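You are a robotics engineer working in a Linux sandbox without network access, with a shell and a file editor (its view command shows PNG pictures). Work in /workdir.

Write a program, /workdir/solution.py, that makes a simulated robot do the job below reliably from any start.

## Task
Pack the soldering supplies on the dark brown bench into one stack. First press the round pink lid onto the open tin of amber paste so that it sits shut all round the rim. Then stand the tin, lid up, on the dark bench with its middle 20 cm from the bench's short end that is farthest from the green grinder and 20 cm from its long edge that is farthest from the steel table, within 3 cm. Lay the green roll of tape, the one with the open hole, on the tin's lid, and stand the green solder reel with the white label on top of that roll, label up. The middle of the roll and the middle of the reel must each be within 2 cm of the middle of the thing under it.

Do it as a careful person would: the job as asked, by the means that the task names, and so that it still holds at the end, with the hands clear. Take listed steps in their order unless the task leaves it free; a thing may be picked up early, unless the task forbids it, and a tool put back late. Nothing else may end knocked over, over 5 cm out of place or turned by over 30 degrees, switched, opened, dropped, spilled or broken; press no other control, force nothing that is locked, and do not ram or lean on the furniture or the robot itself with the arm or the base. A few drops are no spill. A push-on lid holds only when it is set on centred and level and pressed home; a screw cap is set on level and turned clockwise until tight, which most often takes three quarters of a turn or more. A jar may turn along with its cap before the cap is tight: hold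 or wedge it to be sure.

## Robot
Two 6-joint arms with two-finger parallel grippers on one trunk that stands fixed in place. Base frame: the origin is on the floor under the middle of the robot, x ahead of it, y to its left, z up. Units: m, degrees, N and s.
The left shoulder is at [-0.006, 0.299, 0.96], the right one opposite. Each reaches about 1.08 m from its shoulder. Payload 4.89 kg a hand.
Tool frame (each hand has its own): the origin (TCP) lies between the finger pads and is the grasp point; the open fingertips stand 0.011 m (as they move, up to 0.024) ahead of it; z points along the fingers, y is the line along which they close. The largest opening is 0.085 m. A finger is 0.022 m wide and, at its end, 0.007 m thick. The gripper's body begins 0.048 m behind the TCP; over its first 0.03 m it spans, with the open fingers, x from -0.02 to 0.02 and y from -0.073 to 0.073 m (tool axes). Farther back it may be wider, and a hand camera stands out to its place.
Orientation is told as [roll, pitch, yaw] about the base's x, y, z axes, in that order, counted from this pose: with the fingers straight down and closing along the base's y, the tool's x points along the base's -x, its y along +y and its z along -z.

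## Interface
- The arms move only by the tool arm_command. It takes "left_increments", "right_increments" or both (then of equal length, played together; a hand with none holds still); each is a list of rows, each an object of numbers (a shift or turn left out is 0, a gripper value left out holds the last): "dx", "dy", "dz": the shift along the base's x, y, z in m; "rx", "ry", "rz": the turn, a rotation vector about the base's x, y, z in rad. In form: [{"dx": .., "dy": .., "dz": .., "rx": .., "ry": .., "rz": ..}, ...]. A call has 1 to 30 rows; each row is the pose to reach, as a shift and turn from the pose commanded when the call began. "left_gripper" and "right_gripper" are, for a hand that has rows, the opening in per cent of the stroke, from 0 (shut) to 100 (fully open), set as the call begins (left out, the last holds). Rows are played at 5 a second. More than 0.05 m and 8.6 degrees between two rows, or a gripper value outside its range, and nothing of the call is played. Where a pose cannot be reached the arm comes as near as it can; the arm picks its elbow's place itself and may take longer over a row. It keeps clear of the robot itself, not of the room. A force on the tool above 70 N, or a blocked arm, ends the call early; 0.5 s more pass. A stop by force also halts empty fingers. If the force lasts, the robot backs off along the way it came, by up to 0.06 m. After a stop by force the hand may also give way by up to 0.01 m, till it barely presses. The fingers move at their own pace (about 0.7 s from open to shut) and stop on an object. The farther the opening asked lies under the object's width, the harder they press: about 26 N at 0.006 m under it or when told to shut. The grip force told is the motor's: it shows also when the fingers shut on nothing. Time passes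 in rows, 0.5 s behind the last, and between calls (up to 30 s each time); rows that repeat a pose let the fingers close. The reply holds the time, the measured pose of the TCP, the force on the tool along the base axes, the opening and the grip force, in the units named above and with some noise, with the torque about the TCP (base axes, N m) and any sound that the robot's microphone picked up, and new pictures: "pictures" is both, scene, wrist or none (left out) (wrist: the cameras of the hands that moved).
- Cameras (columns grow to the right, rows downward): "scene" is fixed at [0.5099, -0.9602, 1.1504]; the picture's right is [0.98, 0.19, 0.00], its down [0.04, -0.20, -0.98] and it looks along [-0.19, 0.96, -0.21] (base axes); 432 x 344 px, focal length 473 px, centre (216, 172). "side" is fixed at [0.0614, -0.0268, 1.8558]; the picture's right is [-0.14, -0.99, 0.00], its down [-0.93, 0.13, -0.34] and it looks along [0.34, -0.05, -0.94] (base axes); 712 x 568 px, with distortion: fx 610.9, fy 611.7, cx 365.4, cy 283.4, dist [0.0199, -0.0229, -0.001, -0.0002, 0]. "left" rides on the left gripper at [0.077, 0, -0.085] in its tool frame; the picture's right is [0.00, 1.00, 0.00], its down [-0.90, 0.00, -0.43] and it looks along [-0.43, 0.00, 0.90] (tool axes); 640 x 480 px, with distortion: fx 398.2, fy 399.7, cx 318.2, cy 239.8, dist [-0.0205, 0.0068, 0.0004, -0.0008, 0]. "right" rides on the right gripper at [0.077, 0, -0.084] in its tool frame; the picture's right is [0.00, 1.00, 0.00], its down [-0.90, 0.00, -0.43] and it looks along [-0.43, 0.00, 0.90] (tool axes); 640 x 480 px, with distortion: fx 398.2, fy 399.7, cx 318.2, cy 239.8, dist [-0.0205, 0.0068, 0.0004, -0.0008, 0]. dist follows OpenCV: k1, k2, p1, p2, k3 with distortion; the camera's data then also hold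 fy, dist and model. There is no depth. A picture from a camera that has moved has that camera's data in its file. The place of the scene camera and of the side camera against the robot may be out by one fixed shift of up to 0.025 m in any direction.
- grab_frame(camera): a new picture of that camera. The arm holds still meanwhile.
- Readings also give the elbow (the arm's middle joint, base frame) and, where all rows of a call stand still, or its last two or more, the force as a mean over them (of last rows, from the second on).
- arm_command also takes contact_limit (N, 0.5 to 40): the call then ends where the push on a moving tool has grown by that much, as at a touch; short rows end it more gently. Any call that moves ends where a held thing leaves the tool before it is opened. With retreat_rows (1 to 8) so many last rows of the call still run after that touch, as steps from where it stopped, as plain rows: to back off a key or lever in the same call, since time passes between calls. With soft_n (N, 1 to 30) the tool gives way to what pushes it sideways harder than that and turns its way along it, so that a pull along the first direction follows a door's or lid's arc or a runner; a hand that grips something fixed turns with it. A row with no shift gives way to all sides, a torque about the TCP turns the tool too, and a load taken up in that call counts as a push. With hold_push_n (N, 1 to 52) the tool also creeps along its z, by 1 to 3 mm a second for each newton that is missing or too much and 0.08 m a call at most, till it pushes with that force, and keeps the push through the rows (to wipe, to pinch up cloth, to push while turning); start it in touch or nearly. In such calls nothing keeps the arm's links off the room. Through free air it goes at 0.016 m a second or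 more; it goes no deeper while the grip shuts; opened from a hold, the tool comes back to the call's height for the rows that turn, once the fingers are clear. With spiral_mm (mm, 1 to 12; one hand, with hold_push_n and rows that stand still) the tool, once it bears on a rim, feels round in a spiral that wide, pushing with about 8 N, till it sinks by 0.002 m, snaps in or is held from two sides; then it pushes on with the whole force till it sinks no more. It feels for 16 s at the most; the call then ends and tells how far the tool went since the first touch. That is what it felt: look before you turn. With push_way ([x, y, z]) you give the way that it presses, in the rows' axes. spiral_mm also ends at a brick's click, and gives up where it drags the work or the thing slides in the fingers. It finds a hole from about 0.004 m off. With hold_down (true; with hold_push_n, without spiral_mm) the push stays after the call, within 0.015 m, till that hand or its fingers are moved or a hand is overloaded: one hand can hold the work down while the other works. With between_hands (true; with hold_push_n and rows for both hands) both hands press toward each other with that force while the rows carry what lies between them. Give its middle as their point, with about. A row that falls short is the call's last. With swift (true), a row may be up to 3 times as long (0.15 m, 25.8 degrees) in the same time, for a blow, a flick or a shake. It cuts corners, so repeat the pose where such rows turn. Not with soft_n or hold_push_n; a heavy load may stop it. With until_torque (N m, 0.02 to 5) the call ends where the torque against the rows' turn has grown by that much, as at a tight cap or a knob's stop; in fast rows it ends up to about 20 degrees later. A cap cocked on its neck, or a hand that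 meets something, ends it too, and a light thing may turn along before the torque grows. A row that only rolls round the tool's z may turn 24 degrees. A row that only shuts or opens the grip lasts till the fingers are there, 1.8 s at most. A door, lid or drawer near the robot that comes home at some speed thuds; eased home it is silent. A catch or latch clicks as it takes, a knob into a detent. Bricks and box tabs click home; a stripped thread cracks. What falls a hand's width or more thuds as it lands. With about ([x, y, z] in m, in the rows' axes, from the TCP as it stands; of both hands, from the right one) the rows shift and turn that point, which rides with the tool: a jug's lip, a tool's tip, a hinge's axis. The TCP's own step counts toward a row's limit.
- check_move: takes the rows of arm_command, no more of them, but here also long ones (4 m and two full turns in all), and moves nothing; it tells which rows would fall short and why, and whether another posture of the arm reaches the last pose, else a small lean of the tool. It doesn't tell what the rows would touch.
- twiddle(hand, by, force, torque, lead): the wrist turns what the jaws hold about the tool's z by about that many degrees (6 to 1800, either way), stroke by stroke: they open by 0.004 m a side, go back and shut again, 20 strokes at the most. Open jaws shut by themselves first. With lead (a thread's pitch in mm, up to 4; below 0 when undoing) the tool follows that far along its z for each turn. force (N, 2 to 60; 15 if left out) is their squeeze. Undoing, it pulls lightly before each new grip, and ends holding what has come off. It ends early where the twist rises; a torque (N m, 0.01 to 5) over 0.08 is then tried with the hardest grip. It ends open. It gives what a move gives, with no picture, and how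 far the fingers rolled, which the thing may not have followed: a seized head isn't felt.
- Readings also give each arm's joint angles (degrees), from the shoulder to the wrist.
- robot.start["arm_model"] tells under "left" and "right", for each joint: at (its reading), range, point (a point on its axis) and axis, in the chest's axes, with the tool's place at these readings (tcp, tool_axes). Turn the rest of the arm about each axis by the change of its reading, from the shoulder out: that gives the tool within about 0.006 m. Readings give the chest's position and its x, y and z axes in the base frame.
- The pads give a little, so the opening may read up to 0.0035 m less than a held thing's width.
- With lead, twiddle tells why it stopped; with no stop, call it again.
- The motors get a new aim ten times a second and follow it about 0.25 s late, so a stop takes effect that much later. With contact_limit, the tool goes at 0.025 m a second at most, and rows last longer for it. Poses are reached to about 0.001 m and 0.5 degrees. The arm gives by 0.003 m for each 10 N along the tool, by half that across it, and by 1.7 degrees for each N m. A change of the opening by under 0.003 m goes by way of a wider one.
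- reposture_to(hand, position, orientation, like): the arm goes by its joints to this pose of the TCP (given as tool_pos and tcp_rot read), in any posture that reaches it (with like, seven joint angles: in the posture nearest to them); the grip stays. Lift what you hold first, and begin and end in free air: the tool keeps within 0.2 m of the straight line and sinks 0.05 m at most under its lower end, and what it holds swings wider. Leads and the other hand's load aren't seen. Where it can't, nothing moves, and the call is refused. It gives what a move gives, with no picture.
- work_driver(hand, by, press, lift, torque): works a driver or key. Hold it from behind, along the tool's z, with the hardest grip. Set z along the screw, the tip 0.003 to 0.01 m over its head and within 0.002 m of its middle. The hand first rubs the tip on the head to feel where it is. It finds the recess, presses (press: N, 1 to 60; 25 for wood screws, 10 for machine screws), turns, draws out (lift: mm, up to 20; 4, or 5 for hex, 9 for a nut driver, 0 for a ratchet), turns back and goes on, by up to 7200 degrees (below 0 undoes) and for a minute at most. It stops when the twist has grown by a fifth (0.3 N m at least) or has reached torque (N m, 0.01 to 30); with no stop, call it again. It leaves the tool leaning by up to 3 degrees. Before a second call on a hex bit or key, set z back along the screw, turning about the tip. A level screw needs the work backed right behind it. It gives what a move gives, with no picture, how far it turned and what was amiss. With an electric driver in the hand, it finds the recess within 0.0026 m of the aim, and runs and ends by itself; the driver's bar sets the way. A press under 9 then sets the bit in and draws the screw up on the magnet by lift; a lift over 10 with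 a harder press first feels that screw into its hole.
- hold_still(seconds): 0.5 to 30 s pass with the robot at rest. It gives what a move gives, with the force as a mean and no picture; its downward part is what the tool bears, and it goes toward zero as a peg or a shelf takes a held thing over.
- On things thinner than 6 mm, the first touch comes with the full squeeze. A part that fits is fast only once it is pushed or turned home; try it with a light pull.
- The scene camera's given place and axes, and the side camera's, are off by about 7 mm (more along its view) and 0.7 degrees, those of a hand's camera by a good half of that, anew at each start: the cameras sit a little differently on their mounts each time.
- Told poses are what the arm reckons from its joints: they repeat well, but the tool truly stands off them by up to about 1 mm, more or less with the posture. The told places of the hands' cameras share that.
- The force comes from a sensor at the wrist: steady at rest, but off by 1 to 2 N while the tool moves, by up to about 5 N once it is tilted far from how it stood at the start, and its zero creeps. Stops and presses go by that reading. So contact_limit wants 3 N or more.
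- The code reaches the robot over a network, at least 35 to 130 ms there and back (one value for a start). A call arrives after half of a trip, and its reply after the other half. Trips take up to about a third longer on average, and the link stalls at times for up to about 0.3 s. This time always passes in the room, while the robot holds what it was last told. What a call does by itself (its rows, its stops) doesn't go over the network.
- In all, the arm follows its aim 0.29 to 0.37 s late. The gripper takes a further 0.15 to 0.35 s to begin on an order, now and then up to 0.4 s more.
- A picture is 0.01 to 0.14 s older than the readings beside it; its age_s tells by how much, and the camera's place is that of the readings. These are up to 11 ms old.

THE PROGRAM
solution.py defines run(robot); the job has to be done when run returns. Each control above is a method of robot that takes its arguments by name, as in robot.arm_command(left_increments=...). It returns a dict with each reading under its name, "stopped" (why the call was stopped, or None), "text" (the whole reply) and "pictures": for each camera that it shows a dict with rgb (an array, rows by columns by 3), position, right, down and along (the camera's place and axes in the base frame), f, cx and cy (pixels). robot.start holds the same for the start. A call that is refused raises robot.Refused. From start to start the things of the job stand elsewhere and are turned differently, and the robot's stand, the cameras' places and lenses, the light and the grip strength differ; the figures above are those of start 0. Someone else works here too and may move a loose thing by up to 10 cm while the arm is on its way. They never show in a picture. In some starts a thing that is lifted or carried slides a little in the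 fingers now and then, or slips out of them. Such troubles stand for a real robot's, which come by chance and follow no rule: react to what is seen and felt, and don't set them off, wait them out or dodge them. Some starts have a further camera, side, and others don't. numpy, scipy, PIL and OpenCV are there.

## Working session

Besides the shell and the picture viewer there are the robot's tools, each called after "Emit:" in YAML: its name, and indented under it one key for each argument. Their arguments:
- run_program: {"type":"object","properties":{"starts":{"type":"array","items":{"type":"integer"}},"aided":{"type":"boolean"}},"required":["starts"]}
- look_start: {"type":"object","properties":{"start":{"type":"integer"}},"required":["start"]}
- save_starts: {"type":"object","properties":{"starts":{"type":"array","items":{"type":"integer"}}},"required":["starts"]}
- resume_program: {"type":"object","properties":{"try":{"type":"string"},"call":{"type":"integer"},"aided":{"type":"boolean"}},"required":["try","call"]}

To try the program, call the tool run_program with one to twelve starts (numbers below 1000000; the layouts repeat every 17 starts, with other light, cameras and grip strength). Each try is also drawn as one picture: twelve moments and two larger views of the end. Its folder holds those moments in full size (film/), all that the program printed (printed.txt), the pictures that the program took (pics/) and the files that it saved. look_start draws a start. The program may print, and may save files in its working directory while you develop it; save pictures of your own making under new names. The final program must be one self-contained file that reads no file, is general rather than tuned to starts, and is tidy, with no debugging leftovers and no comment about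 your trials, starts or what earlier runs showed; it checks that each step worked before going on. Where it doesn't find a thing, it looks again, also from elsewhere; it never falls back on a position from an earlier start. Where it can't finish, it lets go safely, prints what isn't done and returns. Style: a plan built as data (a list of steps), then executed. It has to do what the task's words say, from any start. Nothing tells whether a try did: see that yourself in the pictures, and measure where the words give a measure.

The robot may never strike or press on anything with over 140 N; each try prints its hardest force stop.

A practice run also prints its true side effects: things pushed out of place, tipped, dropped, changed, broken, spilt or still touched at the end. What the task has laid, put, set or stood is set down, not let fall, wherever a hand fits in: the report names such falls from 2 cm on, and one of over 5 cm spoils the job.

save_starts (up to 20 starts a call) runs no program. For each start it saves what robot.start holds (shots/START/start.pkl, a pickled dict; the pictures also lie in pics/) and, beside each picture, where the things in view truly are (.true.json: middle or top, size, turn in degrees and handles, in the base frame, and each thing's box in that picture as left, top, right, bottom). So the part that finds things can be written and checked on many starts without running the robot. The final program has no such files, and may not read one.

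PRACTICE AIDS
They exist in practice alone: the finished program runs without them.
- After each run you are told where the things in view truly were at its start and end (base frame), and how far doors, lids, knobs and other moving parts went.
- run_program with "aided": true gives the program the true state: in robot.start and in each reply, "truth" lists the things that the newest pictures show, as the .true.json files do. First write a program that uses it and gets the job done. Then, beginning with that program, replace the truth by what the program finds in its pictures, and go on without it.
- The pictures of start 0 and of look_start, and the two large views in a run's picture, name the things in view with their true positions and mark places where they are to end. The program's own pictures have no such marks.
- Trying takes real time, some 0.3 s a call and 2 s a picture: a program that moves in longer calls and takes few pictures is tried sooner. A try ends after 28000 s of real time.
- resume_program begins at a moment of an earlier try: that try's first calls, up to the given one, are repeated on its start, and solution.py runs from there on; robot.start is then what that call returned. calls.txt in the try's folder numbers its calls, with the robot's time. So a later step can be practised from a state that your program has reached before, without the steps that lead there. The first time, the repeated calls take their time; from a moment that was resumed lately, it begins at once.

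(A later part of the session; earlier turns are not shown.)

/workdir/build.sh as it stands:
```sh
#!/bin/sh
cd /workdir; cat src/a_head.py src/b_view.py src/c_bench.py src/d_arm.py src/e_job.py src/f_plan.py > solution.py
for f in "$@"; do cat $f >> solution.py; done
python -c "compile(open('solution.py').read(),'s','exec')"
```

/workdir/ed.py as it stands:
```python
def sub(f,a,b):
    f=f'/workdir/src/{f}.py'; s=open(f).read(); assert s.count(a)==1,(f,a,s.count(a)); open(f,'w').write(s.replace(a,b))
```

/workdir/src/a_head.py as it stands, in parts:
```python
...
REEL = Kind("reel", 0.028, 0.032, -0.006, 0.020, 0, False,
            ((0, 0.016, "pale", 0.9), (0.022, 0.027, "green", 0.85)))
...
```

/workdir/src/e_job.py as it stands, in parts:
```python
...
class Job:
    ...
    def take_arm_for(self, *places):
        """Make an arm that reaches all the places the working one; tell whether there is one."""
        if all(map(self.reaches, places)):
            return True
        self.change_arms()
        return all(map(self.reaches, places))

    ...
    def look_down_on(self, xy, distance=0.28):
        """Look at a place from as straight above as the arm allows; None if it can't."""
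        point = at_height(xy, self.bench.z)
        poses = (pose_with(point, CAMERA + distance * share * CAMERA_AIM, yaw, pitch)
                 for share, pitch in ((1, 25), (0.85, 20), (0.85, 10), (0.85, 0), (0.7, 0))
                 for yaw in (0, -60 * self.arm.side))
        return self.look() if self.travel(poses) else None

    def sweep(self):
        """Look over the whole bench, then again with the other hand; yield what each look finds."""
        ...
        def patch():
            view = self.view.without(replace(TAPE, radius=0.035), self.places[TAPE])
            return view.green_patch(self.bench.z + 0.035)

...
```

```bash
cd /workdir && cat src/c_bench.py src/d_arm.py; cat dbg.py inj.py scen.py
```

```text
# ---------------------------------------------------------------- the bench

class Bench:
    """The bench as the cameras have shown it: its height, a corner and what lies on it."""

    def __init__(self):
        self.z = 0.85
        self.z_seen = False
        self.corner = None
        self.inward = None  # from the corner: away from the short end, away from the long edge
        self.clutter = np.zeros(MAP.shape[:2], bool)
        self.slant = np.full(MAP.shape[:2], np.inf)  # of the view that showed each cell

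    @property
    def surface(self):
        """Which cells lie inside the two edges that meet at the corner."""
        if self.corner is None:
            return np.ones(MAP.shape[:2], bool)
        return ((MAP - self.corner) @ self.inward.T).min(-1) > 0.012

    def paint(self, view):
        """Note what is not bare bench, where this view shows it steeply or better than before."""
        values, seen = view.sample(view.balanced, at_height(MAP, self.z))
        shade = np.log(cv2.GaussianBlur(values, (0, 0), 0.7) + 0.05)
        coded = np.clip(shade * 60 + 128, 0, 255).astype(np.uint8)
        detail = cv2.absdiff(coded, cv2.medianBlur(coded, 15)).max(-1) / 60
        red, green, blue = np.moveaxis(shade, -1, 0)
        odd = (detail > 0.25) | (green > 0.7)
        odd |= (abs(red - green) > 0.25) | (abs(blue - green) > 0.3)
        odd = cv2.morphologyEx((odd & seen).astype(np.uint8), cv2.MORPH_CLOSE, ring(0, 0.008))
        slant = map_distance(view.pos) / (view.pos[2] - self.z)
        better = ndimage.binary_erosion(seen, iterations=3) & (slant < np.maximum(self.slant, 0.5))
        self.clutter[better] = odd[better]
        self.slant[better] = slant[better]

    def find_corner(self, view):
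        """Seek the corner from which the tin's spot is measured; tell whether the view has it.

        The grinder stands at the far end, so the short end is the one by the robot. The steel
        table adjoins one long edge, so the other is the one with bare floor beyond it.
        """
        values, seen = view.sample(view.balanced, at_height(MAP, self.z))
        red, green, blue = np.moveaxis(np.log(cv2.GaussianBlur(values, (0, 0), 0.8) + 0.05), -1, 0)
        bare = seen & (abs(green) < 0.55) & (abs(red - green) < 0.2) & (abs(blue - green) < 0.25)

        def edge(outward, or_dark):
            def step(layer, cells):
                return np.roll(layer, -cells * np.array(outward), (0, 1))
            beyond = step(red - green, 2) - step(red - green, -2) > 0.22
            if or_dark:
                beyond |= step(green, 2) - step(green, -2) < -0.4
            return MAP[beyond & step(seen, 2) & step(bare, -2) & step(bare, -6)]

        def line(points, normal):
            offsets = np.sort(points @ normal)
            counts = np.searchsorted(offsets, offsets + 0.008) - np.arange(len(offsets))
            if not len(offsets):
                return 0, 0.0
            first = counts.argmax()
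            return counts[first], offsets[first:first + counts[first]].mean()

        end, best = edge((-1, 0), True), 0
        for side in (-1, 1):
            long_edge = edge((0, side), False)
            for angle in np.arange(-15, 15.1, 0.5):
                inward = heading(np.array([angle, angle - 90 * side]))
                across = line(end, inward[0])
                along = line(long_edge[long_edge @ inward[0] > across[1]], inward[1])
                counts, offsets = zip(across, along)
                if min(counts) > 130 and sum(counts) > best:
                    best, self.corner, self.inward = sum(counts), offsets @ inward, inward
        return best > 0


# ---------------------------------------------------------------- moving

class Arm:
    """One arm, with its gripper and its camera."""

    def __init__(self, robot, name, readings):
        self.robot, self.name = robot, name
        self.readings = readings  # the newest of each reading, shared by both arms
        self.side = 1 if name == "left" else -1
        self.mount = None         # of the camera, once it is calibrated

    @property
    def pose(self):
        return np.r_[self.readings[f"{self.name}_tool_pos"], self.readings[f"{self.name}_tcp_rot"]]

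    @property
    def opening(self):
        return self.readings[f"{self.name}_grip_width"]

    @property
    def squeezes(self):
        return self.readings[f"{self.name}_finger_force"] > 4

    def grips(self, kind):
        """Whether the fingers press on something as wide as the thing."""
        return self.squeezes and -0.006 < self.opening - 2 * kind.radius < 0.003

    def rows(self, poses):
        here = self.pose
        turns = Rotation.from_matrix([axes_of(pose) @ axes_of(here).T for pose in poses])
        steps = np.c_[np.array(poses)[:, :3] - here[:3], turns.as_rotvec()]
        return [dict(zip(("dx", "dy", "dz", "rx", "ry", "rz"), step)) for step in steps.tolist()]

    def command(self, rows, **options):
        reply = self.robot.arm_command(**{f"{self.name}_increments": rows}, **options)
        self.readings.update(reply)
        return reply

    def can_pass(self, *corners):
        """Whether the hand can go from where it is through these poses."""
        poses = between(self.pose, corners, step=0.3, turn=60)
        reply = self.robot.check_move(**{f"{self.name}_increments": self.rows(poses)})
        return "fall short" not in reply["text"]

    def move(self, *corners, step=0.045, **options):
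        """Go straight from pose to pose, at most step a row; return the last reply."""
        poses = between(self.pose, corners, step)
        for first in range(0, len(poses), 30):
            reply = self.command(self.rows(poses[first:first + 30]), **options)
            if reply["stopped"]:
                break
        return reply

    def go(self, *corners, within=0.005, **options):
        """Move through free air, and mend the aim till x and y are within that distance."""
        for _ in range(6):
            stopped = self.move(*corners, **options)["stopped"]
            if stopped:
                raise Setback(f"the {self.name} arm was stopped: {stopped}")
            off = (self.pose - corners[-1])[:3]
            if norm(off[:2]) < within and abs(off[2]) < 0.005:
                return
            corners = corners[-1:]
        if norm(off) > 0.003:
            raise Setback(f"the {self.name} hand did not get where it was sent")

    def feel_down(self, z, force=4.0, step=0.001):
        """Lower the TCP toward height z till it meets that force; return the last reply."""
        pose = self.pose
        return self.move(raised(pose, z - pose[2]), step=step, contact_limit=force)

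    def set_opening(self, width):
        percent = float(np.clip(100 * width / STROKE, 0, 100))
        return self.command([{"dz": 0.0}] * 4, **{f"{self.name}_gripper": percent})

    def view(self, bench_z):
        reply = self.robot.grab_frame(camera=self.name)
        self.readings.update(reply)
        return View(reply["pictures"][self.name], self.pose, self.opening, bench_z, self.mount)


@dataclass
class Load:
    """A thing in the hand: its top, its normal and the way its wire points, in the tool frame."""
    kind: Kind
    top: np.ndarray
    normal: np.ndarray
    wire: np.ndarray

    def disc(self, pose):
        """Where the thing is with the hand at that pose."""
        return Disc(pose[:3] + axes_of(pose) @ self.top, axes_of(pose) @ self.normal)

    def pose_for(self, foot, yaw):
        """The pose of the hand that has the thing level, with the middle of its foot there."""
        axes = axes_of(np.r_[foot, 0, 0, yaw])
        righting, _ = Rotation.align_vectors([UP], [axes @ self.normal])
        axes = righting.as_matrix() @ axes
        return np.r_[foot + self.kind.height * UP - axes @ self.top,
                     Rotation.from_matrix(axes @ HAND_DOWN).as_euler("xyz", degrees=True)]




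# ======== development only
import pickle, traceback, time as _time
_LOG=[]; _TR={}; _NAME={'open tin':'flux tin','lid':'flux tin lid','shut tin':'flux tin lid','tape':'insulating tape','reel':'solder reel','upturned reel':'solder reel','lying reel':'solder reel'}
_F=open('trace.txt','w')
def _p(*a): print(*a,file=_F,flush=True)
def _mm(v): return (np.asarray(v)*1000).round(1).tolist()
def _true(kind):
    t=_TR.get(_NAME[kind.name])
    if not t: return None
    c=np.r_[t['centre'][:2],t['foot_top_z'][1]]
    if kind.name=='reel': c[:2]-=0.016*heading(t['yaw'])
    return c
def _note(r):
    for t in r.get('truth') or []: _TR[t['name']]=t
_view=Arm.view
def view(self,z):
    v=_view(self,z); _note(self.readings)
    _p('  pic',len(_LOG),self.name,self.pose.round(3).tolist())
    pic=dict(self.readings['pictures'][self.name]); pic['rgb']=cv2.imencode('.png',np.asarray(pic['rgb']))[1]
    _LOG.append(dict(pic=pic,pose=self.pose,opening=self.opening,z=z,mount=self.mount,truth=dict(_TR)))
    return v
Arm.view=view
_cmd=Arm.command
def command(self,rows,**o):
    r=_cmd(self,rows,**o)
    extra=[x[:110] for x in r['text'].split('\n') if 'heard' in x or 'reach' in x or 'short' in x]
    _p('    t',r['time'],len(rows),o,np.round(self.pose,4).tolist(),'F',r[self.name+'_force'],'w',self.opening,r[self.name+'_finger_force'],(r['stopped'] or '')[:60],extra or '')
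    return r
Arm.command=command
_can=Arm.can_pass
def can_pass(self,*c):
    ok=_can(self,*c)
    if not ok: _p('    cannot',self.name,np.round(c[-1],3).tolist())
    return ok
Arm.can_pass=can_pass
_look=Job.look
def look(self,*a,**k):
    t=_time.process_time(); f=_look(self,*a,**k)
    _p('   saw',{k.name:(_mm(d.top),round(d.tilt),None if _true(k) is None else _mm(d.top-_true(k))) for k,d in f.items()},'bench',round(self.bench.z,4),round(_time.process_time()-t,1))
    return f
Job.look=look
_cl=Job.check_load
def check_load(self):
    v=_cl(self); _p('   load',_mm(self.load.top),np.degrees(self.load.normal[:2]).round(1).tolist()); return v
Job.check_load=check_load
for _n in ('pick_up','bring_over','touch_down','let_go','set_aside','calibrate','locate','inspect_stack','change_arms','straddle'):
    def _w(f,n):
        def g(self,*a,**k):
            _p(n,[getattr(x,'name',None) or np.round(x,4).tolist() for x in a if x is not None]); r=f(self,*a,**k)
            if n=='pick_up': _p('   load',_mm(self.load.top),np.degrees(self.load.normal[:2]).round(1).tolist())
            if n=='calibrate': _p('   mount',_mm(self.arm.mount),'bench',self.bench.z)
            return r
        return g
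    setattr(Job,_n,_w(getattr(Job,_n),_n))
_route=Job.route
def route(self,pose):
    r=_route(self,pose); _p('   route foot heights',np.round((r[:,2]-self.bench.z-self.load.kind.height-self.load.top[2])*1000).astype(int).tolist())
    cv2.imwrite(f'heights_{len(_LOG):03d}.png',(self.heights(self.load.kind)*3000).clip(0,255).astype(np.uint8)[::-1,::-1]); return r
Job.route=route
_run=run
import builtins
def print(*a,**k):
    if 'file' in k: return builtins.print(*a,**k)
    builtins.print('##',*a,file=_F,flush=True)
    if not str(a[0]).startswith('Step'): builtins.print(str(a[0])[:110])
def run(robot):
    try: _run(robot)
    finally: pickle.dump(_LOG,open('log.pkl','wb'))
_fo=View.follow
def follow(self,kind,disc):
    s=_fo(self,kind,disc); _p('   follow',kind.name,s and (len(s.pixels),round(s.tilt,1),_mm(s.top-disc.top))); return s
View.follow=follow
_gp=View.green_patch
def green_patch(self,z):
    r=_gp(self,z); _p('   patch',r and (_mm(r[0]),_mm(r[1]),round(float(r[2]))),_TR.get('solder reel',{}).get('centre')); return r
View.green_patch=green_patch
_to=Job.turn_over
def turn_over(self,kind,xy,yaws,pitch,end):
    print('turn over '+kind.name); _p('  ',_mm(xy),list(yaws[:3]),pitch,end,self.wire); _to(self,kind,xy,yaws,pitch,end)
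Job.turn_over=turn_over


# ======== fault injection, development only
_TINS={1:(0.509,-0.321),2:(0.568,-0.196),3:(0.399,0.019),4:(0.38,-0.049),5:(0.435,0.061),6:(0.551,-0.248),7:(0.442,-0.14),8:(0.391,-0.144),0:(0.423,-0.229),9:(0.266,-0.118),12:(0.429,-0.154),14:(0.646,-0.071)}
_Q={}
_bo=Job.bring_over
def bring_over(self,foot,base=None):
    if not _Q:
        c=_TR['flux tin']['centre']; s=min(_TINS,key=lambda s:norm(np.array(_TINS[s])-c[:2])); _Q.update({'s':s,**_SCEN.get(s,{})})
    foot=_bo(self,foot,base); load=self.load; q=_Q.get(load.kind.name)
    if q and (base or load.kind is SHUT_TIN):
        how,r,a=q.pop(0); off=at_height(r*0.001*heading(a),0); yaw=self.arm.pose[5]
        print('inject',load.kind.name,how,r,a) if False else print(f'inject {load.kind.name} {how} {r} {a}')
        if how=='off': self.haul(load.pose_for(foot+off+0.006*UP,yaw),step=0.01,within=0.0004)
        else:
            self.haul(load.pose_for(foot+off+0.014*UP,yaw),step=0.01); self.arm.set_opening(0.085); self.check_grip()
    return foot
Job.bring_over=bring_over
_SCEN={1:{'shut tin':[('drop',3,0)],'tape':[('drop',48,180),('drop',4,0)],'reel':[('drop',3,90)]},
 6:{'lid':[('drop',50,180)],'tape':[('drop',60,90)],'reel':[('drop',55,0)]},
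 7:{'lid':[('off',45,150),('drop',65,180)],'tape':[('drop',25,0)],'reel':[('drop',62,90)]},
 12:{'lid':[('drop',4,0),('drop',0,0)],'shut tin':[('drop',40,90)],'reel':[('drop',14,200),('drop',58,250)]}}
```

```bash
cd /workdir && sed -n 232,290p src/e_job.py; ls runs | tail -8; cat pics.py summ.py | head -80; cat t13.py
```

```text
        ahead, left = heading(YAWS)[:, None], heading(YAWS + 90)[:, None]
        for along, across, underside in parts:
            a, b = np.array([(a, side * b) for a in np.linspace(*along, 5)
                             for b in np.linspace(*across, 4) for side in (-1, 1)]).T[..., None]
            layer = room_around(heights > max(underside, 0.001))
            room = np.minimum(room, on_map(layer, foot[:2] + a * ahead + b * left).min(1))
        return room

    def best_yaws(self, room):
        """The better half of YAWS by their room; of equals, the one nearest the hand's first."""
        return YAWS[np.argsort(2e-5 * abs(YAWS - self.arm.pose[5]) - room)][:len(YAWS) // 2]

    def carry_heights(self):
        """A map layer of the height over the bench at which the load's foot passes safely."""
        heights = cv2.dilate(self.heights(but=self.load.kind), ring(0, LOAD_ROOM))
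        return np.maximum(heights + 0.008, CARRY_HEIGHT)

    def free_place(self, kind, near, margin=0.045):
        """A bare place for a thing, not far from near and away from the tin's spot."""
        room = np.minimum(self.bare_room(but=kind), kind.radius + margin)
        if self.spot is not None:
            room = np.minimum(room, map_distance(self.spot) - SHUT_TIN.radius)
        stretch = np.maximum(map_distance(MIDDLE) - 0.15, 0)
        return map_peak(10 * room - map_distance(near) - 2 * stretch)

    def lying_on(self, kind):
        """The things that rest on a thing."""
        lower = self.places[kind]
        return [other for other, disc in self.places.items()
                if disc and norm(disc.xy - lower.xy) < kind.radius + other.radius - 0.008
                and disc.top[2] > lower.top[2] + other.height / 2]

    def in_the_way(self, kind, foot, base):
        """The things that take up room which a thing needs with its foot there, on the base."""
        return [other for other, disc in self.places.items()
                if disc and other not in (kind, base) and disc.top[2] > foot[2] - 0.003
                and norm(disc.xy - foot[:2]) < kind.radius + other.radius + 0.006]

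    # ------------------------------------------------------------ picking up

    def grip_pose(self, kind):
        """The pose in which the hand can best grip a thing, where it was last seen."""
        disc = self.places[kind]
        room = self.room_by_yaw(kind, disc.top - kind.height * UP)
        if kind is REEL and self.wire.any():
            room = np.minimum(room, (kind.radius + 0.008) * abs(heading(YAWS) @ self.wire) - 0.011)
        # The fingers close across a lean, and keep off places at which they met something.
        room -= 0.1 * abs(heading(YAWS + 90) @ disc.normal[:2])
        for bump in self.bumps:
            if norm(bump[:2] - disc.xy) < 0.01:
                room -= 0.03 * (abs(heading(YAWS) @ heading(bump[5])) > 0.85)
        return self.first_in_reach(np.r_[disc.top + kind.grip * UP, 0, 0, yaw]
                                   for yaw in self.best_yaws(room))

    def pick_up(self, kind):
        """Grip a thing from above and lift it."""
        arm, expected = self.arm, self.places[kind]
        if arm.mount is None:
            raise Setback(f"the {kind.name} was found only by the other hand")
018_start106
018_start107
018_start108
018_start109
018_start110
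018_start111
018_start112
018_start113
import pickle,sys,cv2,numpy as np
from mont import mont
def load(run): 
    L=pickle.load(open(f'runs/{run}/log.pkl','rb'))
    for l in L: l['pic']['rgb']=cv2.imdecode(l['pic']['rgb'],1)
    return L
if __name__=='__main__':
    ims=[];lab=[]
    for a in sys.argv[2:]:
        run,idx=a.split(':'); L=load(run)
        for i in idx.split(','): ims.append(L[int(i)]['pic']['rgb'][...,::-1].copy()); lab.append(f'{run[4:]}:{i}')
    c=int(sys.argv[1]); mont(ims,c,min(640,1800//c),'v/p.png',lab)
import pickle, json, glob, sys, numpy as np, os
for s in [int(a) for a in sys.argv[1:]] or range(17):
    d=pickle.load(open(f'shots/{s}/start.pkl','rb'))
    T={}
    for f in glob.glob(f'shots/{s}/pics/*.true.json'):
        for t in json.load(open(f))['things']: T[t['name']]=t
    print('==',s,list(d['pictures']),'L',d['left_tool_pos'],d['left_tcp_rot'],'R',d['right_tool_pos'],d['right_tcp_rot'],'chest',d['chest position'], 'scene', d['pictures']['scene']['position'])
    for n,t in sorted(T.items()):
        if 'cord' in n or 'plug' in n: continue
        print('   ',n,t.get('centre',t.get('top')),t.get('size'),t.get('yaw'),t.get('tilt'),t.get('foot_top_z'))
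import sys,json,glob,pics,numpy as np
exec(open('src/a_head.py').read()+open('src/b_view.py').read())
def show(tag,v):
    t=v.find(TAPE,[0.864]); w=v.without(replace(TAPE,radius=0.035),t) if t else v
    p=w.green_patch(0.875); print(tag,v.pos.round(2),bool(t),p and (p[0].round(3),round(p[1],3),round(float(p[2]))))
for run,idx in (('014_start3',range(42,50)),('017_start6',range(60,72))):
    L=pics.load(run)
    for i in idx:
        l=L[i]; show(f"{run}:{i} {l['truth']['solder reel']['centre']}",View(l['pic'],l['pose'],l['opening'],l['z'],l['mount']))
```

```bash
cd /workdir && sed -n 286,338p src/e_job.py; python t13.py; ls runs
```

```text
    def pick_up(self, kind):
        """Grip a thing from above and lift it."""
        arm, expected = self.arm, self.places[kind]
        if arm.mount is None:
            raise Setback(f"the {kind.name} was found only by the other hand")
        arm.set_opening(2 * kind.radius + 0.016)
        arm.go(*self.over_the_top(raised(self.grip_pose(kind), 0.1)))
        seen = self.look().get(kind)
        if not seen or norm(seen.xy - expected.xy) > 0.01:
            raise Setback(f"the {kind.name} is not where it was")
        grip = self.grip_pose(kind)
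        arm.go(raised(grip, 0.09), raised(grip, 0.03), step=0.02, within=0.0008)
        self.straddle(kind, grip[2])
        seen = arm.view(self.bench.z).follow(kind, seen)
        if not seen or norm(seen.xy - arm.pose[:2]) > 0.008:
            raise Setback(f"the {kind.name} is not between the fingers")
        self.take_hold(kind, seen)

    def take_hold(self, kind, disc):
        """Close the fingers on the thing between them, and lift it a little."""
        arm, pose = self.arm, self.arm.pose
        arm.set_opening(2 * kind.radius - 0.009)
        if not arm.grips(kind):
            raise Setback(f"the fingers missed the {kind.name}")
        axes, wire = axes_of(pose), at_height(self.wire, 0) * (kind is REEL)
        self.load = Load(kind, (disc.top - pose[:3]) @ axes * [1, 0, 1], disc.normal @ axes,
                         wire @ axes)
        self.haul(raised(arm.pose, 0.012), step=0.004)

    def straddle(self, kind, z):
        """Lower the open fingers beside a thing till the TCP is at z, or just off the bench."""
        arm = self.arm
        flat = z - FINGERTIPS < self.bench.z + 0.006
        if not arm.feel_down(z + 0.008, step=0.004)["stopped"]:
            touched = arm.feel_down(z - 0.007 if flat else z)["stopped"]
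            if touched and arm.pose[2] < z + 0.002:
                arm.move(raised(arm.pose, 0.001))
                return
            if not touched and not flat:
                return
        self.bumps.append(arm.pose)
        raise Setback(f"the fingers met something on the way down to the {kind.name}")

    # ------------------------------------------------------------ carrying

    def haul(self, *corners, step=CARRY_STEP, **options):
        """Move with the load, and notice if it is lost."""
        try:
            self.arm.go(*corners, step=step, **options)
        finally:
            self.check_grip()

    def check_grip(self):
014_start3:42 [0.471, -0.153, 0.884] [ 0.44 -0.15  1.11] True (array([ 0.472, -0.154]), 0.036, 180)
014_start3:43 [0.471, -0.153, 0.884] [ 0.44 -0.15  1.25] True (array([ 0.47 , -0.154]), 0.036, 180)
014_start3:44 [0.471, -0.153, 0.884] [ 0.42 -0.2   1.38] True (array([ 0.47 , -0.154]), 0.036, 180)
014_start3:45 [0.471, -0.153, 0.884] [ 0.58 -0.2   1.29] True (array([ 0.469, -0.155]), 0.042, 180)
014_start3:46 [0.471, -0.153, 0.884] [0.5  0.12 1.28] True (array([ 0.469, -0.152]), 0.034, 180)
014_start3:47 [0.471, -0.153, 0.884] [0.38 0.12 1.29] True (array([ 0.471, -0.151]), 0.041, 4)
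014_start3:48 [0.471, -0.153, 0.884] [0.42 0.2  1.39] True (array([ 0.474, -0.153]), 0.036, 180)
014_start3:49 [0.471, -0.153, 0.884] [0.58 0.2  1.3 ] False (array([ 0.407, -0.125]), 0.026, 90)
017_start6:60 [0.536, -0.244, 0.862] [ 0.57 -0.2   1.31] True (array([ 0.531, -0.23 ]), 0.036, 8)
017_start6:61 [0.536, -0.244, 0.862] [0.49 0.12 1.29] False (array([ 0.454, -0.181]), 0.031, 78)
017_start6:62 [0.536, -0.244, 0.862] [0.37 0.12 1.31] True (array([ 0.533, -0.218]), 0.044, 90)
017_start6:63 [0.536, -0.244, 0.862] [0.41 0.2  1.39] True (array([ 0.53 , -0.206]), 0.016, 90)
017_start6:64 [0.536, -0.244, 0.862] [0.58 0.2  1.3 ] False None
017_start6:65 [0.536, -0.244, 0.862] [ 0.49 -0.12  1.29] True (array([ 0.532, -0.231]), 0.035, 9)
017_start6:66 [0.536, -0.244, 0.862] [ 0.38 -0.12  1.3 ] True (array([ 0.531, -0.219]), 0.037, 94)
017_start6:67 [0.536, -0.244, 0.862] [ 0.45 -0.2   1.12] True (array([ 0.534, -0.227]), 0.049, 9)
017_start6:68 [0.536, -0.244, 0.862] [0.41 0.2  1.39] True (array([ 0.52 , -0.207]), 0.012, 180)
017_start6:69 [0.536, -0.244, 0.862] [0.58 0.2  1.3 ] False None
017_start6:70 [0.536, -0.244, 0.862] [ 0.49 -0.12  1.29] True (array([ 0.532, -0.231]), 0.035, 10)
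017_start6:71 [0.536, -0.244, 0.862] [ 0.38 -0.12  1.3 ] True (array([ 0.531, -0.222]), 0.045, 99)
002_start0
003_start0
004_start0
005_start0
006_start0
007_start0
008_start0
009_start1
009_start10
009_start11
009_start13
009_start14
009_start15
009_start2
009_start3
009_start4
009_start5
009_start6
009_start9
010_start0
011_start0
011_start12
011_start14
011_start7
012_start1
013_start0
013_start14
013_start2
013_start4
013_start5
013_start9
014_start1
014_start3
014_start6
014_start7
015_start24
015_start25
015_start27
015_start28
015_start29
015_start30
015_start32
015_start33
016_start17
016_start18
016_start19
016_start20
016_start21
016_start22
016_start23
016_start26
016_start31
016_start32
017_start1
017_start12
017_start6
017_start7
018_start102
018_start103
018_start104
018_start105
018_start106
018_start107
018_start108
018_start109
018_start110
018_start111
018_start112
018_start113
```

```bash
cd /workdir && python - <<'E'
from ed import sub
sub('e_job','''        rough = next(filter(None, (patch() for _ in self.sweep())), None)
        if self.places[REEL] or not rough or not self.take_arm_for(rough[0]):
            return
        self.look_down_on(rough[0])
        if self.places[REEL] or not patch():
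            return
        xy, width, axis = patch()
        if width > 0.046:
''','''        seen = next(filter(None, (patch() for _ in self.sweep())), None)
        if not seen or not self.take_arm_for(seen[0]):
            return
        for _ in range(2):
            self.look_down_on(seen[0])
            if self.places[REEL] or not (seen := patch()):
                return
        xy, width, axis = seen
        if width > 0.048:
''')
E
cat > scen.py <<'E'
_SCEN={3:{'reel':[('drop',38,0)]},6:{'reel':[('drop',55,0)]},7:{'reel':[('drop',20,0)]},
 1:{'reel':[('drop',33,90)]},2:{'reel':[('drop',36,180)]},4:{'reel':[('drop',42,90)]}}
E
./build.sh dbg.py inj.py scen.py
```

```text
(no output)
```

Emit:
run_program:
  starts: [3,6,7,1,2,4]
  aided: true

```text
start 3: the program ran to its end; ended at 603 s after 527 calls; force stops 0; side effects: solder reel tipped; picture: runs/019_start3/film.png
truly, at the start (base frame, m): flux tin middle [0.399, 0.019, 0.85], turned 96.0 degrees; side bench top [0.4, -0.02, 0.84], turned 90.0 degrees; insulating tape middle [0.255, -0.031, 0.849], turned -14.0 degrees; flux tin lid middle [0.3, 0.087, 0.842], turned 90.0 degrees; solder reel middle [0.448, 0.208, 0.856], turned 90.0 degrees; power supply plug middle [0.67, -0.15, 0.88], turned -180.0 degrees; soldering station plug middle [0.81, -0.15, 0.88], turned 180.0 degrees; power supply cord middle [0.587, 0.227, 0.852]; grinder plug middle [0.95, -0.15, 0.88], turned -180.0 degrees; tape measure middle [0.3, 0.267, 0.873], turned 90.0 degrees; soldering station cord middle [0.802, 0.378, 0.854]
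truly, at the end (base frame, m): flux tin middle [0.4, -0.151, 0.85], turned 171.0 degrees; side bench top [0.4, -0.02, 0.84], turned 90.0 degrees; insulating tape middle [0.4, -0.151, 0.873], turned 105.0 degrees; flux tin lid middle [0.4, -0.151, 0.862], turned -75.0 degrees; solder reel middle [0.368, 0.036, 0.862], turned -136.0 degrees
inject reel drop 38 0
Setback: the reel slipped out of the fingers
turn over upturned reel
Setback: the reel is nowhere to be seen
turn over lying reel
Setback: the lying reel slipped out of the fingers
Setback: the reel is not where it was
Setback: the reel is not where it was
Setback: the reel is not where it was
Setback: the reel is not where it was
Setback: the reel is not where it was
Setback: the reel is not where it was
Setback: the reel is not where it was
Setback: the reel is not where it was
Not done: stand the reel on the tape

start 6: the program ran to its end; ended at 448 s after 407 calls; force stops 0; side effects: none; picture: runs/019_start6/film.png
truly, at the start (base frame, m): flux tin middle [0.551, -0.248, 0.85], turned 1.0 degrees; side bench top [0.45, -0.07, 0.84], turned 90.0 degrees; insulating tape middle [0.356, -0.276, 0.849], turned 14.0 degrees; flux tin lid middle [0.35, -0.091, 0.842], turned 90.0 degrees; solder reel middle [0.494, 0.071, 0.856], turned 90.0 degrees; tape measure middle [0.35, 0.089, 0.873], turned 90.0 degrees; power supply cord middle [0.637, 0.177, 0.852]; power supply plug middle [0.72, -0.2, 0.88], turned -180.0 degrees
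truly, at the end (base frame, m): flux tin middle [0.451, -0.201, 0.85], turned -14.0 degrees; side bench top [0.45, -0.07, 0.84], turned 90.0 degrees; insulating tape middle [0.452, -0.202, 0.873], turned 135.0 degrees; flux tin lid middle [0.451, -0.201, 0.862], turned -169.0 degrees; solder reel middle [0.444, -0.211, 0.899], turned -129.0 degrees
Setback: the tape is not between the fingers
inject reel drop 55 0
Setback: the reel slipped out of the fingers
Setback: the reel is nowhere to be seen
Setback: the reel is nowhere to be seen
turn over lying reel
The stack is done.

start 7: the program ran to its end; ended at 274 s after 231 calls; force stops 0; side effects: none; picture: runs/019_start7/film.png
truly, at the start (base frame, m): flux tin middle [0.442, -0.14, 0.85], turned 46.0 degrees; side bench top [0.4, -0.02, 0.84], turned 90.0 degrees; insulating tape middle [0.453, -0.261, 0.849], turned 145.0 degrees; flux tin lid middle [0.3, 0.012, 0.842], turned 90.0 degrees; solder reel middle [0.307, -0.084, 0.856], turned 90.0 degrees; power supply cord middle [0.587, 0.227, 0.852]; power supply plug middle [0.67, -0.15, 0.88], turned -180.0 degrees; tape measure middle [0.3, 0.192, 0.873], turned 90.0 degrees; soldering station plug middle [0.81, -0.15, 0.88], turned -180.0 degrees; soldering station cord middle [0.802, 0.378, 0.854]
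truly, at the end (base frame, m): flux tin middle [0.397, -0.149, 0.85], turned 45.0 degrees; side bench top [0.4, -0.02, 0.84], turned 90.0 degrees; insulating tape middle [0.397, -0.149, 0.873], turned 110.0 degrees; flux tin lid middle [0.397, -0.149, 0.862], turned -101.0 degrees; solder reel middle [0.406, -0.139, 0.899], turned 51.0 degrees
inject reel drop 20 0
Setback: the reel slipped out of the fingers
The stack is done.

start 1: the program ran to its end; ended at 329 s after 262 calls; force stops 0; side effects: none; picture: runs/019_start1/film.png
truly, at the start (base frame, m): flux tin middle [0.509, -0.321, 0.85], turned 73.0 degrees; side bench top [0.4, -0.07, 0.84], turned 90.0 degrees; insulating tape middle [0.382, -0.323, 0.849], turned 175.0 degrees; flux tin lid middle [0.3, -0.105, 0.842], turned 90.0 degrees; solder reel middle [0.468, 0.129, 0.856], turned 90.0 degrees; power supply plug middle [0.67, -0.2, 0.88], turned -180.0 degrees; power supply cord middle [0.587, 0.177, 0.852]; tape measure middle [0.3, 0.075, 0.873], turned 90.0 degrees; soldering station plug middle [0.81, -0.2, 0.88], turned -180.0 degrees
truly, at the end (base frame, m): flux tin middle [0.401, -0.2, 0.85], turned 38.0 degrees; side bench top [0.4, -0.07, 0.84], turned 90.0 degrees; insulating tape middle [0.401, -0.2, 0.873], turned 85.0 degrees; flux tin lid middle [0.401, -0.2, 0.862], turned 170.0 degrees; solder reel middle [0.403, -0.188, 0.899], turned 81.0 degrees
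inject reel drop 33 90
Setback: the reel slipped out of the fingers
turn over lying reel
The stack is done.

start 2: the program ran to its end; ended at 446 s after 351 calls; force stops 0; side effects: none; picture: runs/019_start2/film.png
truly, at the start (base frame, m): flux tin middle [0.568, -0.196, 0.85], turned -144.0 degrees; side bench top [0.45, -0.02, 0.84], turned 90.0 degrees; insulating tape middle [0.349, -0.071, 0.849], turned 166.0 degrees; flux tin lid middle [0.35, 0.037, 0.842], turned 90.0 degrees; solder reel middle [0.426, 0.092, 0.856], turned 90.0 degrees; power supply cord middle [0.637, 0.227, 0.852]; power supply plug middle [0.72, -0.15, 0.88], turned -180.0 degrees; tape measure middle [0.35, 0.217, 0.873], turned 90.0 degrees; soldering station cord middle [0.852, 0.378, 0.854]; soldering station plug middle [0.86, -0.15, 0.88], turned 180.0 degrees
truly, at the end (base frame, m): flux tin middle [0.452, -0.151, 0.85], turned -155.0 degrees; side bench top [0.45, -0.02, 0.84], turned 90.0 degrees; insulating tape middle [0.452, -0.152, 0.873], turned -75.0 degrees; flux tin lid middle [0.452, -0.151, 0.862], turned -170.0 degrees; solder reel middle [0.444, -0.161, 0.899], turned -126.0 degrees
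inject reel drop 36 180
Setback: the reel slipped out of the fingers
turn over upturned reel
Setback: the reel is nowhere to be seen
turn over lying reel
The stack is done.

start 4: the program ran to its end; ended at 553 s after 481 calls; force stops 3, the hardest at 86 N; side effects: solder reel tipped; picture: runs/019_start4/film.png
truly, at the start (base frame, m): flux tin middle [0.38, -0.049, 0.85], turned 113.0 degrees; side bench top [0.4, -0.02, 0.84], turned 90.0 degrees; insulating tape middle [0.238, -0.185, 0.849], turned 157.0 degrees; flux tin lid middle [0.3, 0.095, 0.842], turned 90.0 degrees; solder reel middle [0.231, 0.196, 0.856], turned 90.0 degrees; power supply cord middle [0.587, 0.227, 0.852]; soldering station cord middle [0.802, 0.378, 0.854]; power supply plug middle [0.67, -0.15, 0.88], turned -180.0 degrees; tape measure middle [0.3, 0.275, 0.873], turned 90.0 degrees; soldering station plug middle [0.81, -0.15, 0.88], turned 180.0 degrees; grinder cord middle [0.98, 0.006, 0.857]
truly, at the end (base frame, m): flux tin middle [0.401, -0.152, 0.85], turned -152.0 degrees; side bench top [0.4, -0.02, 0.84], turned 90.0 degrees; insulating tape middle [0.401, -0.153, 0.873], turned 37.0 degrees; flux tin lid middle [0.401, -0.152, 0.862], turned -130.0 degrees; solder reel middle [0.469, -0.094, 0.862], turned -12.0 degrees
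inject reel drop 42 90
Setback: the reel slipped out of the fingers
Setback: the reel is not where it was
Setback: the left arm was stopped: stopped in row 27 (left hand): the force on the tool passed its limit at 86
Setback: the left arm was stopped: stopped in row 26 (left hand): the force on the tool passed its limit at 70
Setback: the reel is not where it was
Setback: the reel is not where it was
Setback: the left arm was stopped: stopped in row 1 (left hand): the force on the tool passed its limit at 79 
Setback: the reel is not where it was
Setback: the reel is not where it was
Setback: the reel is not where it was
Not done: stand the reel on the tape
```

```bash
cd /workdir && n=$(grep -n 'inject' runs/019_start4/trace.txt | head -1 | cut -d: -f1); tail -n +$n runs/019_start4/trace.txt | cut -c1-220 | head -120
```

```text
## inject reel drop 42 90
    t 259.9 5 {} [0.4014, -0.1053, 0.9257, 0.1, 0.5, 95.4] F [0.5, -0.2, -3.5] w 0.0552 39.4  
    t 261.8 4 {'left_gripper': 99.99999999999999} [0.4013, -0.1053, 0.9257, 0.1, 0.5, 95.4] F [-0.1, 0.0, -0.2] w 0.0851 0.0  
## Setback: the reel slipped out of the fingers
    t 263.5 5 {} [0.4014, -0.1043, 0.9453, 0.1, 0.5, 95.4] F [0.2, -0.2, -0.3] w 0.0851 0.1  
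    t 264.8 3 {} [0.401, -0.1039, 1.0258, 0.1, 0.5, 95.4] F [0.6, 0.1, -0.3] w 0.0851 0.0  
    t 268.7 15 {} [0.4331, -0.1508, 1.0096, -0.5, 24.9, -0.3] F [-0.5, -0.4, -1.9] w 0.0851 0.0  
  pic 45 left [0.433, -0.151, 1.01, -0.5, 24.9, -0.3]
   saw {'tape': ([401.5, -152.7, 884.3], 0, [0.5, 0.3, 1.3])} bench 0.8395 0.7
    t 272.3 10 {} [0.4492, 0.2006, 1.2798, -0.1, 25.1, 0.0] F [-0.3, -0.9, -2.1] w 0.0851 0.0  
  pic 46 left [0.449, 0.201, 1.28, -0.1, 25.1, 0.0]
   saw {'tape': ([400.3, -144.9, 897.2], 0, [-0.7, 8.1, 14.2]), 'reel': ([402.7, -59.4, 883.9], 36, [16.6, 17.6, -45.1])} bench 0.8395 0.7
   patch ([401.2, -78.9], 56.8, 176) [0.402, -0.079, 0.884]
    t 275.9 9 {} [0.4321, -0.079, 1.0101, 0.3, 25.4, 0.0] F [-0.7, -0.5, -2.0] w 0.0851 0.0  
  pic 47 left [0.432, -0.079, 1.01, 0.3, 25.4, 0.0]
   saw {'tape': ([401.1, -152.5, 885.0], 0, [0.1, 0.5, 2.0])} bench 0.8395 0.6
## Step: stand the reel on the tape
locate ['reel']
    t 278.1 1 {} [0.4349, -0.0599, 1.0095, 0.0, 24.8, 0.0] F [-0.3, -1.1, -1.8] w 0.0851 0.0  
  pic 48 left [0.435, -0.06, 1.01, 0.0, 24.8, 0.0]
   saw {'tape': ([401.3, -152.8, 884.7], 0, [0.3, 0.2, 1.7])} bench 0.8395 0.6
    t 280.5 4 {} [0.4337, -0.0593, 1.1499, 0.1, 24.6, 0.0] F [-0.1, -0.7, -1.5] w 0.0851 0.1  
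  pic 49 left [0.434, -0.059, 1.15, 0.1, 24.6, 0.0]
   saw {'tape': ([401.2, -152.6, 886.6], 0, [0.2, 0.4, 3.6])} bench 0.8395 0.7
    t 283.5 7 {} [0.4491, 0.2001, 1.2806, -0.5, 25.1, 0.0] F [0.1, -1.0, -1.3] w 0.0851 0.2  
  pic 50 left [0.449, 0.2, 1.281, -0.5, 25.1, 0.0]
   saw {'tape': ([400.6, -145.1, 897.1], 0, [-0.4, 7.9, 14.1]), 'reel': ([403.1, -60.6, 881.5], 36, [16.9, 16.4, -47.5])} bench 0.8395 0.9
    t 287.1 9 {} [0.4341, -0.0601, 1.0094, 0.3, 25.3, 0.1] F [-0.4, -0.7, -1.1] w 0.0851 0.1  
  pic 51 left [0.434, -0.06, 1.009, 0.3, 25.3, 0.1]
   saw {'tape': ([401.2, -152.4, 885.0], 0, [0.2, 0.6, 2.0])} bench 0.8395 1.0
locate ['tape']
    t 289.6 3 {} [0.4331, -0.1537, 1.0092, 0.3, 25.1, 0.1] F [-0.1, -0.9, -1.3] w 0.0851 0.1  
  pic 52 left [0.433, -0.154, 1.009, 0.3, 25.1, 0.1]
   saw {'tape': ([401.2, -152.8, 884.2], 0, [0.2, 0.2, 1.2])} bench 0.8395 1.1
pick_up ['reel']
    t 293.0 4 {'left_gripper': 84.70588235294119} [0.4332, -0.1532, 1.0095, 0.1, 24.6, 0.1] F [-0.3, -1.3, -1.4] w 0.0724 0.0  
    t 296.5 12 {} [0.4033, -0.0603, 0.9768, -0.1, 0.2, 80.0] F [0.8, 0.0, -0.2] w 0.0724 0.3  
  pic 53 left [0.403, -0.06, 0.977, -0.1, 0.2, 80.0]
   saw {'tape': ([400.3, -152.4, 884.2], 0, [-0.7, 0.6, 1.2])} bench 0.8395 1.1
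## Setback: the reel is not where it was
    t 299.6 4 {'left_gripper': 99.99999999999999} [0.4035, -0.0603, 0.9767, -0.1, 0.1, 79.9] F [0.5, -0.1, -0.3] w 0.0851 0.0  
    t 302.8 12 {} [0.4325, -0.1501, 1.0094, -0.1, 24.9, -0.1] F [-0.7, -0.8, -2.0] w 0.0851 0.0  
  pic 54 left [0.432, -0.15, 1.009, -0.1, 24.9, -0.1]
   saw {'tape': ([400.9, -152.3, 884.6], 0, [-0.1, 0.7, 1.6])} bench 0.8395 1.0
## Step: stand the reel on the tape
locate ['reel']
    t 305.5 2 {} [0.4346, -0.0606, 1.0098, -0.1, 25.1, 0.2] F [-0.4, -1.1, -2.3] w 0.0851 0.1  
  pic 55 left [0.435, -0.061, 1.01, -0.1, 25.1, 0.2]
   saw {'tape': ([401.3, -152.6, 884.9], 0, [0.3, 0.4, 1.9])} bench 0.8395 0.6
    t 307.8 4 {} [0.4333, -0.0609, 1.1499, 0.4, 25.1, -0.1] F [0.6, -0.9, -2.4] w 0.0851 0.0  
  pic 56 left [0.433, -0.061, 1.15, 0.4, 25.1, -0.1]
   saw {'tape': ([401.1, -152.6, 886.8], 0, [0.1, 0.4, 3.8])} bench 0.8395 0.6
    t 310.7 7 {} [0.4499, 0.2006, 1.2798, 0.0, 24.9, 0.0] F [-0.5, -1.5, -1.4] w 0.0851 0.0  
  pic 57 left [0.45, 0.201, 1.28, 0.0, 24.9, 0.0]
   saw {'tape': ([401.2, -145.0, 897.1], 0, [0.2, 8.0, 14.1]), 'reel': ([403.6, -60.9, 881.0], 36, [17.4, 16.2, -48.0])} bench 0.8395 0.6
    t 314.1 9 {} [0.4344, -0.061, 1.01, 0.2, 25.0, 0.0] F [-0.3, -0.6, -2.1] w 0.0851 0.0  
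  pic 58 left [0.434, -0.061, 1.01, 0.2, 25.0, 0.0]
   saw {'tape': ([400.9, -152.5, 885.2], 0, [-0.1, 0.5, 2.2])} bench 0.8395 0.6
locate ['tape']
    t 316.2 3 {} [0.4328, -0.1534, 1.0097, 0.1, 24.9, 0.0] F [-0.6, -0.5, -1.6] w 0.0851 0.0  
  pic 59 left [0.433, -0.153, 1.01, 0.1, 24.9, 0.0]
   saw {'tape': ([401.0, -152.8, 884.3], 0, [-0.0, 0.2, 1.3])} bench 0.8395 0.6
pick_up ['reel']
    t 318.9 4 {'left_gripper': 84.70588235294119} [0.4331, -0.1531, 1.0098, -0.1, 24.9, 0.0] F [-0.4, -0.6, -1.9] w 0.0724 0.0  
    t 322.2 12 {} [0.404, -0.0602, 0.9751, -0.4, 0.3, 80.0] F [0.6, 0.8, 0.3] w 0.0724 0.0  
  pic 60 left [0.404, -0.06, 0.975, -0.4, 0.3, 80.0]
   saw {'tape': ([401.0, -152.5, 883.8], 0, [-0.0, 0.5, 0.8]), 'reel': ([402.6, -55.1, 813.1], 10, [16.4, 22.0, -115.9])} bench 0.8395 0.8
    t 329.6 27 {} [0.4129, -0.0584, 0.8774, 1.3, -2.8, -84.7] F [1.0, 2.3, 5.9] w 0.0724 0.1 stopped in row 27 (left hand): the force on the tool passed  
## Setback: the left arm was stopped: stopped in row 27 (left hand): the force on the tool passed its limit at 86 N (the readings are from after the stop); the commanded pose is now the measured one
    t 331.3 5 {} [0.4122, -0.0583, 0.897, 1.5, -2.3, -84.7] F [0.6, 0.9, 0.4] w 0.0724 0.1  
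    t 332.6 3 {} [0.4095, -0.055, 0.977, 1.5, -2.4, -84.7] F [0.6, 0.0, -0.1] w 0.0724 0.0  
    t 334.6 4 {'left_gripper': 99.99999999999999} [0.4095, -0.055, 0.9771, 1.5, -2.4, -84.7] F [0.4, 0.1, 0.1] w 0.0851 0.1  
    t 338.0 13 {} [0.4332, -0.1506, 1.0097, 0.1, 25.1, 0.0] F [0.4, -0.6, -1.4] w 0.0851 0.1  
  pic 61 left [0.433, -0.151, 1.01, 0.1, 25.1, 0.0]
   saw {'tape': ([401.2, -152.7, 884.4], 0, [0.2, 0.3, 1.4])} bench 0.8395 0.6
## Step: stand the reel on the tape
locate ['reel']
    t 340.6 3 {} [0.4337, -0.0547, 1.0098, -0.3, 25.1, -0.1] F [0.0, -1.0, -2.3] w 0.0851 0.0  
  pic 62 left [0.434, -0.055, 1.01, -0.3, 25.1, -0.1]
   saw {'tape': ([401.0, -152.6, 884.9], 0, [0.0, 0.4, 1.9])} bench 0.8395 0.6
    t 342.9 4 {} [0.4331, -0.0545, 1.1504, -0.2, 25.0, -0.1] F [-0.8, -0.7, -3.0] w 0.0851 0.0  
  pic 63 left [0.433, -0.054, 1.15, -0.2, 25.0, -0.1]
   saw {'tape': ([400.9, -152.4, 887.0], 0, [-0.1, 0.6, 4.0])} bench 0.8395 0.6
    t 345.8 7 {} [0.4497, 0.1995, 1.2794, -0.1, 25.1, 0.1] F [0.6, -0.9, -1.6] w 0.0851 0.1  
  pic 64 left [0.45, 0.2, 1.279, -0.1, 25.1, 0.1]
   saw {'tape': ([400.7, -145.4, 896.8], 0, [-0.3, 7.6, 13.8]), 'reel': ([406.1, -61.5, 880.6], 36, [15.0, 16.5, -50.4])} bench 0.8395 1.3
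    t 349.8 9 {} [0.4367, -0.0615, 1.0099, 0.5, 24.9, 0.1] F [-0.2, -1.3, -1.4] w 0.0851 0.1  
  pic 65 left [0.437, -0.062, 1.01, 0.5, 24.9, 0.1]
   saw {'tape': ([401.2, -152.7, 884.8], 0, [0.2, 0.3, 1.8])} bench 0.8395 0.8
locate ['tape']
    t 352.0 3 {} [0.4329, -0.1532, 1.0098, 0.1, 24.7, -0.1] F [0.0, -0.9, -1.3] w 0.0851 0.1  
  pic 66 left [0.433, -0.153, 1.01, 0.1, 24.7, -0.1]
   saw {'tape': ([401.3, -152.5, 884.6], 0, [0.3, 0.5, 1.6])} bench 0.8395 0.6
pick_up ['reel']
    t 354.5 4 {'left_gripper': 84.70588235294119} [0.433, -0.1527, 1.01, -0.1, 24.8, -0.1] F [-0.5, -0.6, -1.1] w 0.0724 0.1  
    t 357.9 12 {} [0.4065, -0.0617, 0.9749, 0.0, 0.3, 80.2] F [-0.3, 0.1, 0.2] w 0.0724 0.1  
  pic 67 left [0.406, -0.062, 0.975, 0.0, 0.3, 80.2]
   saw {'tape': ([400.6, -152.4, 884.2], 0, [-0.4, 0.6, 1.2]), 'reel': ([404.3, -56.8, 819.6], 11, [13.2, 21.3, -111.4])} bench 0.8395 0.8
    t 365.5 26 {} [0.4138, -0.0605, 0.8763, 1.6, -3.0, -79.6] F [1.0, 2.5, 5.3] w 0.0724 0.1 stopped in row 26 (left hand): the force on the tool passed  
## Setback: the left arm was stopped: stopped in row 26 (left hand): the force on the tool passed its limit at 70 N (the readings are from after the stop); the commanded pose is now the measured one
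    t 367.0 4 {} [0.4126, -0.0594, 0.8967, 1.5, -2.7, -79.6] F [0.6, 0.5, 0.4] w 0.0724 0.0  
    t 368.3 3 {} [0.4101, -0.0563, 0.9764, 1.5, -2.7, -79.6] F [0.1, 0.6, -0.4] w 0.0724 0.1  
    t 370.2 4 {'left_gripper': 99.99999999999999} [0.4101, -0.0564, 0.9763, 1.5, -2.7, -79.6] F [0.4, 0.9, -0.1] w 0.0851 0.0  
    t 373.7 13 {} [0.4332, -0.1502, 1.0097, 0.0, 24.9, 0.1] F [-0.7, -0.7, -1.8] w 0.0851 0.0  
  pic 68 left [0.433, -0.15, 1.01, 0.0, 24.9, 0.1]
   saw {'tape': ([401.1, -152.5, 884.3], 0, [0.1, 0.5, 1.3])} bench 0.8395 1.0
## Step: stand the reel on the tape
locate ['reel']
    t 376.7 3 {} [0.4359, -0.0562, 1.01, -0.3, 24.9, 0.0] F [-0.3, -0.8, -1.0] w 0.0851 0.1  
  pic 69 left [0.436, -0.056, 1.01, -0.3, 24.9, 0.0]
   saw {'tape': ([401.2, -152.3, 884.6], 0, [0.2, 0.7, 1.6])} bench 0.8395 0.6
    t 379.0 4 {} [0.4342, -0.0572, 1.1496, 0.3, 25.0, -0.2] F [0.2, -0.6, -2.0] w 0.0851 0.0  
  pic 70 left [0.434, -0.057, 1.15, 0.3, 25.0, -0.2]
   saw {'tape': ([401.1, -152.6, 886.6], 0, [0.1, 0.4, 3.6])} bench 0.8395 0.7
    t 382.0 7 {} [0.4491, 0.1993, 1.2809, -0.3, 25.3, -0.1] F [-0.3, -1.6, -1.4] w 0.0851 0.1  
  pic 71 left [0.449, 0.199, 1.281, -0.3, 25.3, -0.1]
   saw {'tape': ([400.7, -145.0, 897.3], 0, [-0.3, 8.0, 14.3]), 'reel': ([411.6, -63.2, 879.4], 36, [12.3, 15.1, -54.6])} bench 0.8395 0.7
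    t 385.6 9 {} [0.4435, -0.0628, 1.0093, 0.2, 25.2, 0.0] F [-0.6, -0.6, -1.3] w 0.0851 0.0  
  pic 72 left [0.444, -0.063, 1.009, 0.2, 25.2, 0.0]
   saw {'tape': ([401.1, -152.7, 884.7], 0, [0.1, 0.3, 1.7])} bench 0.8395 0.7
```

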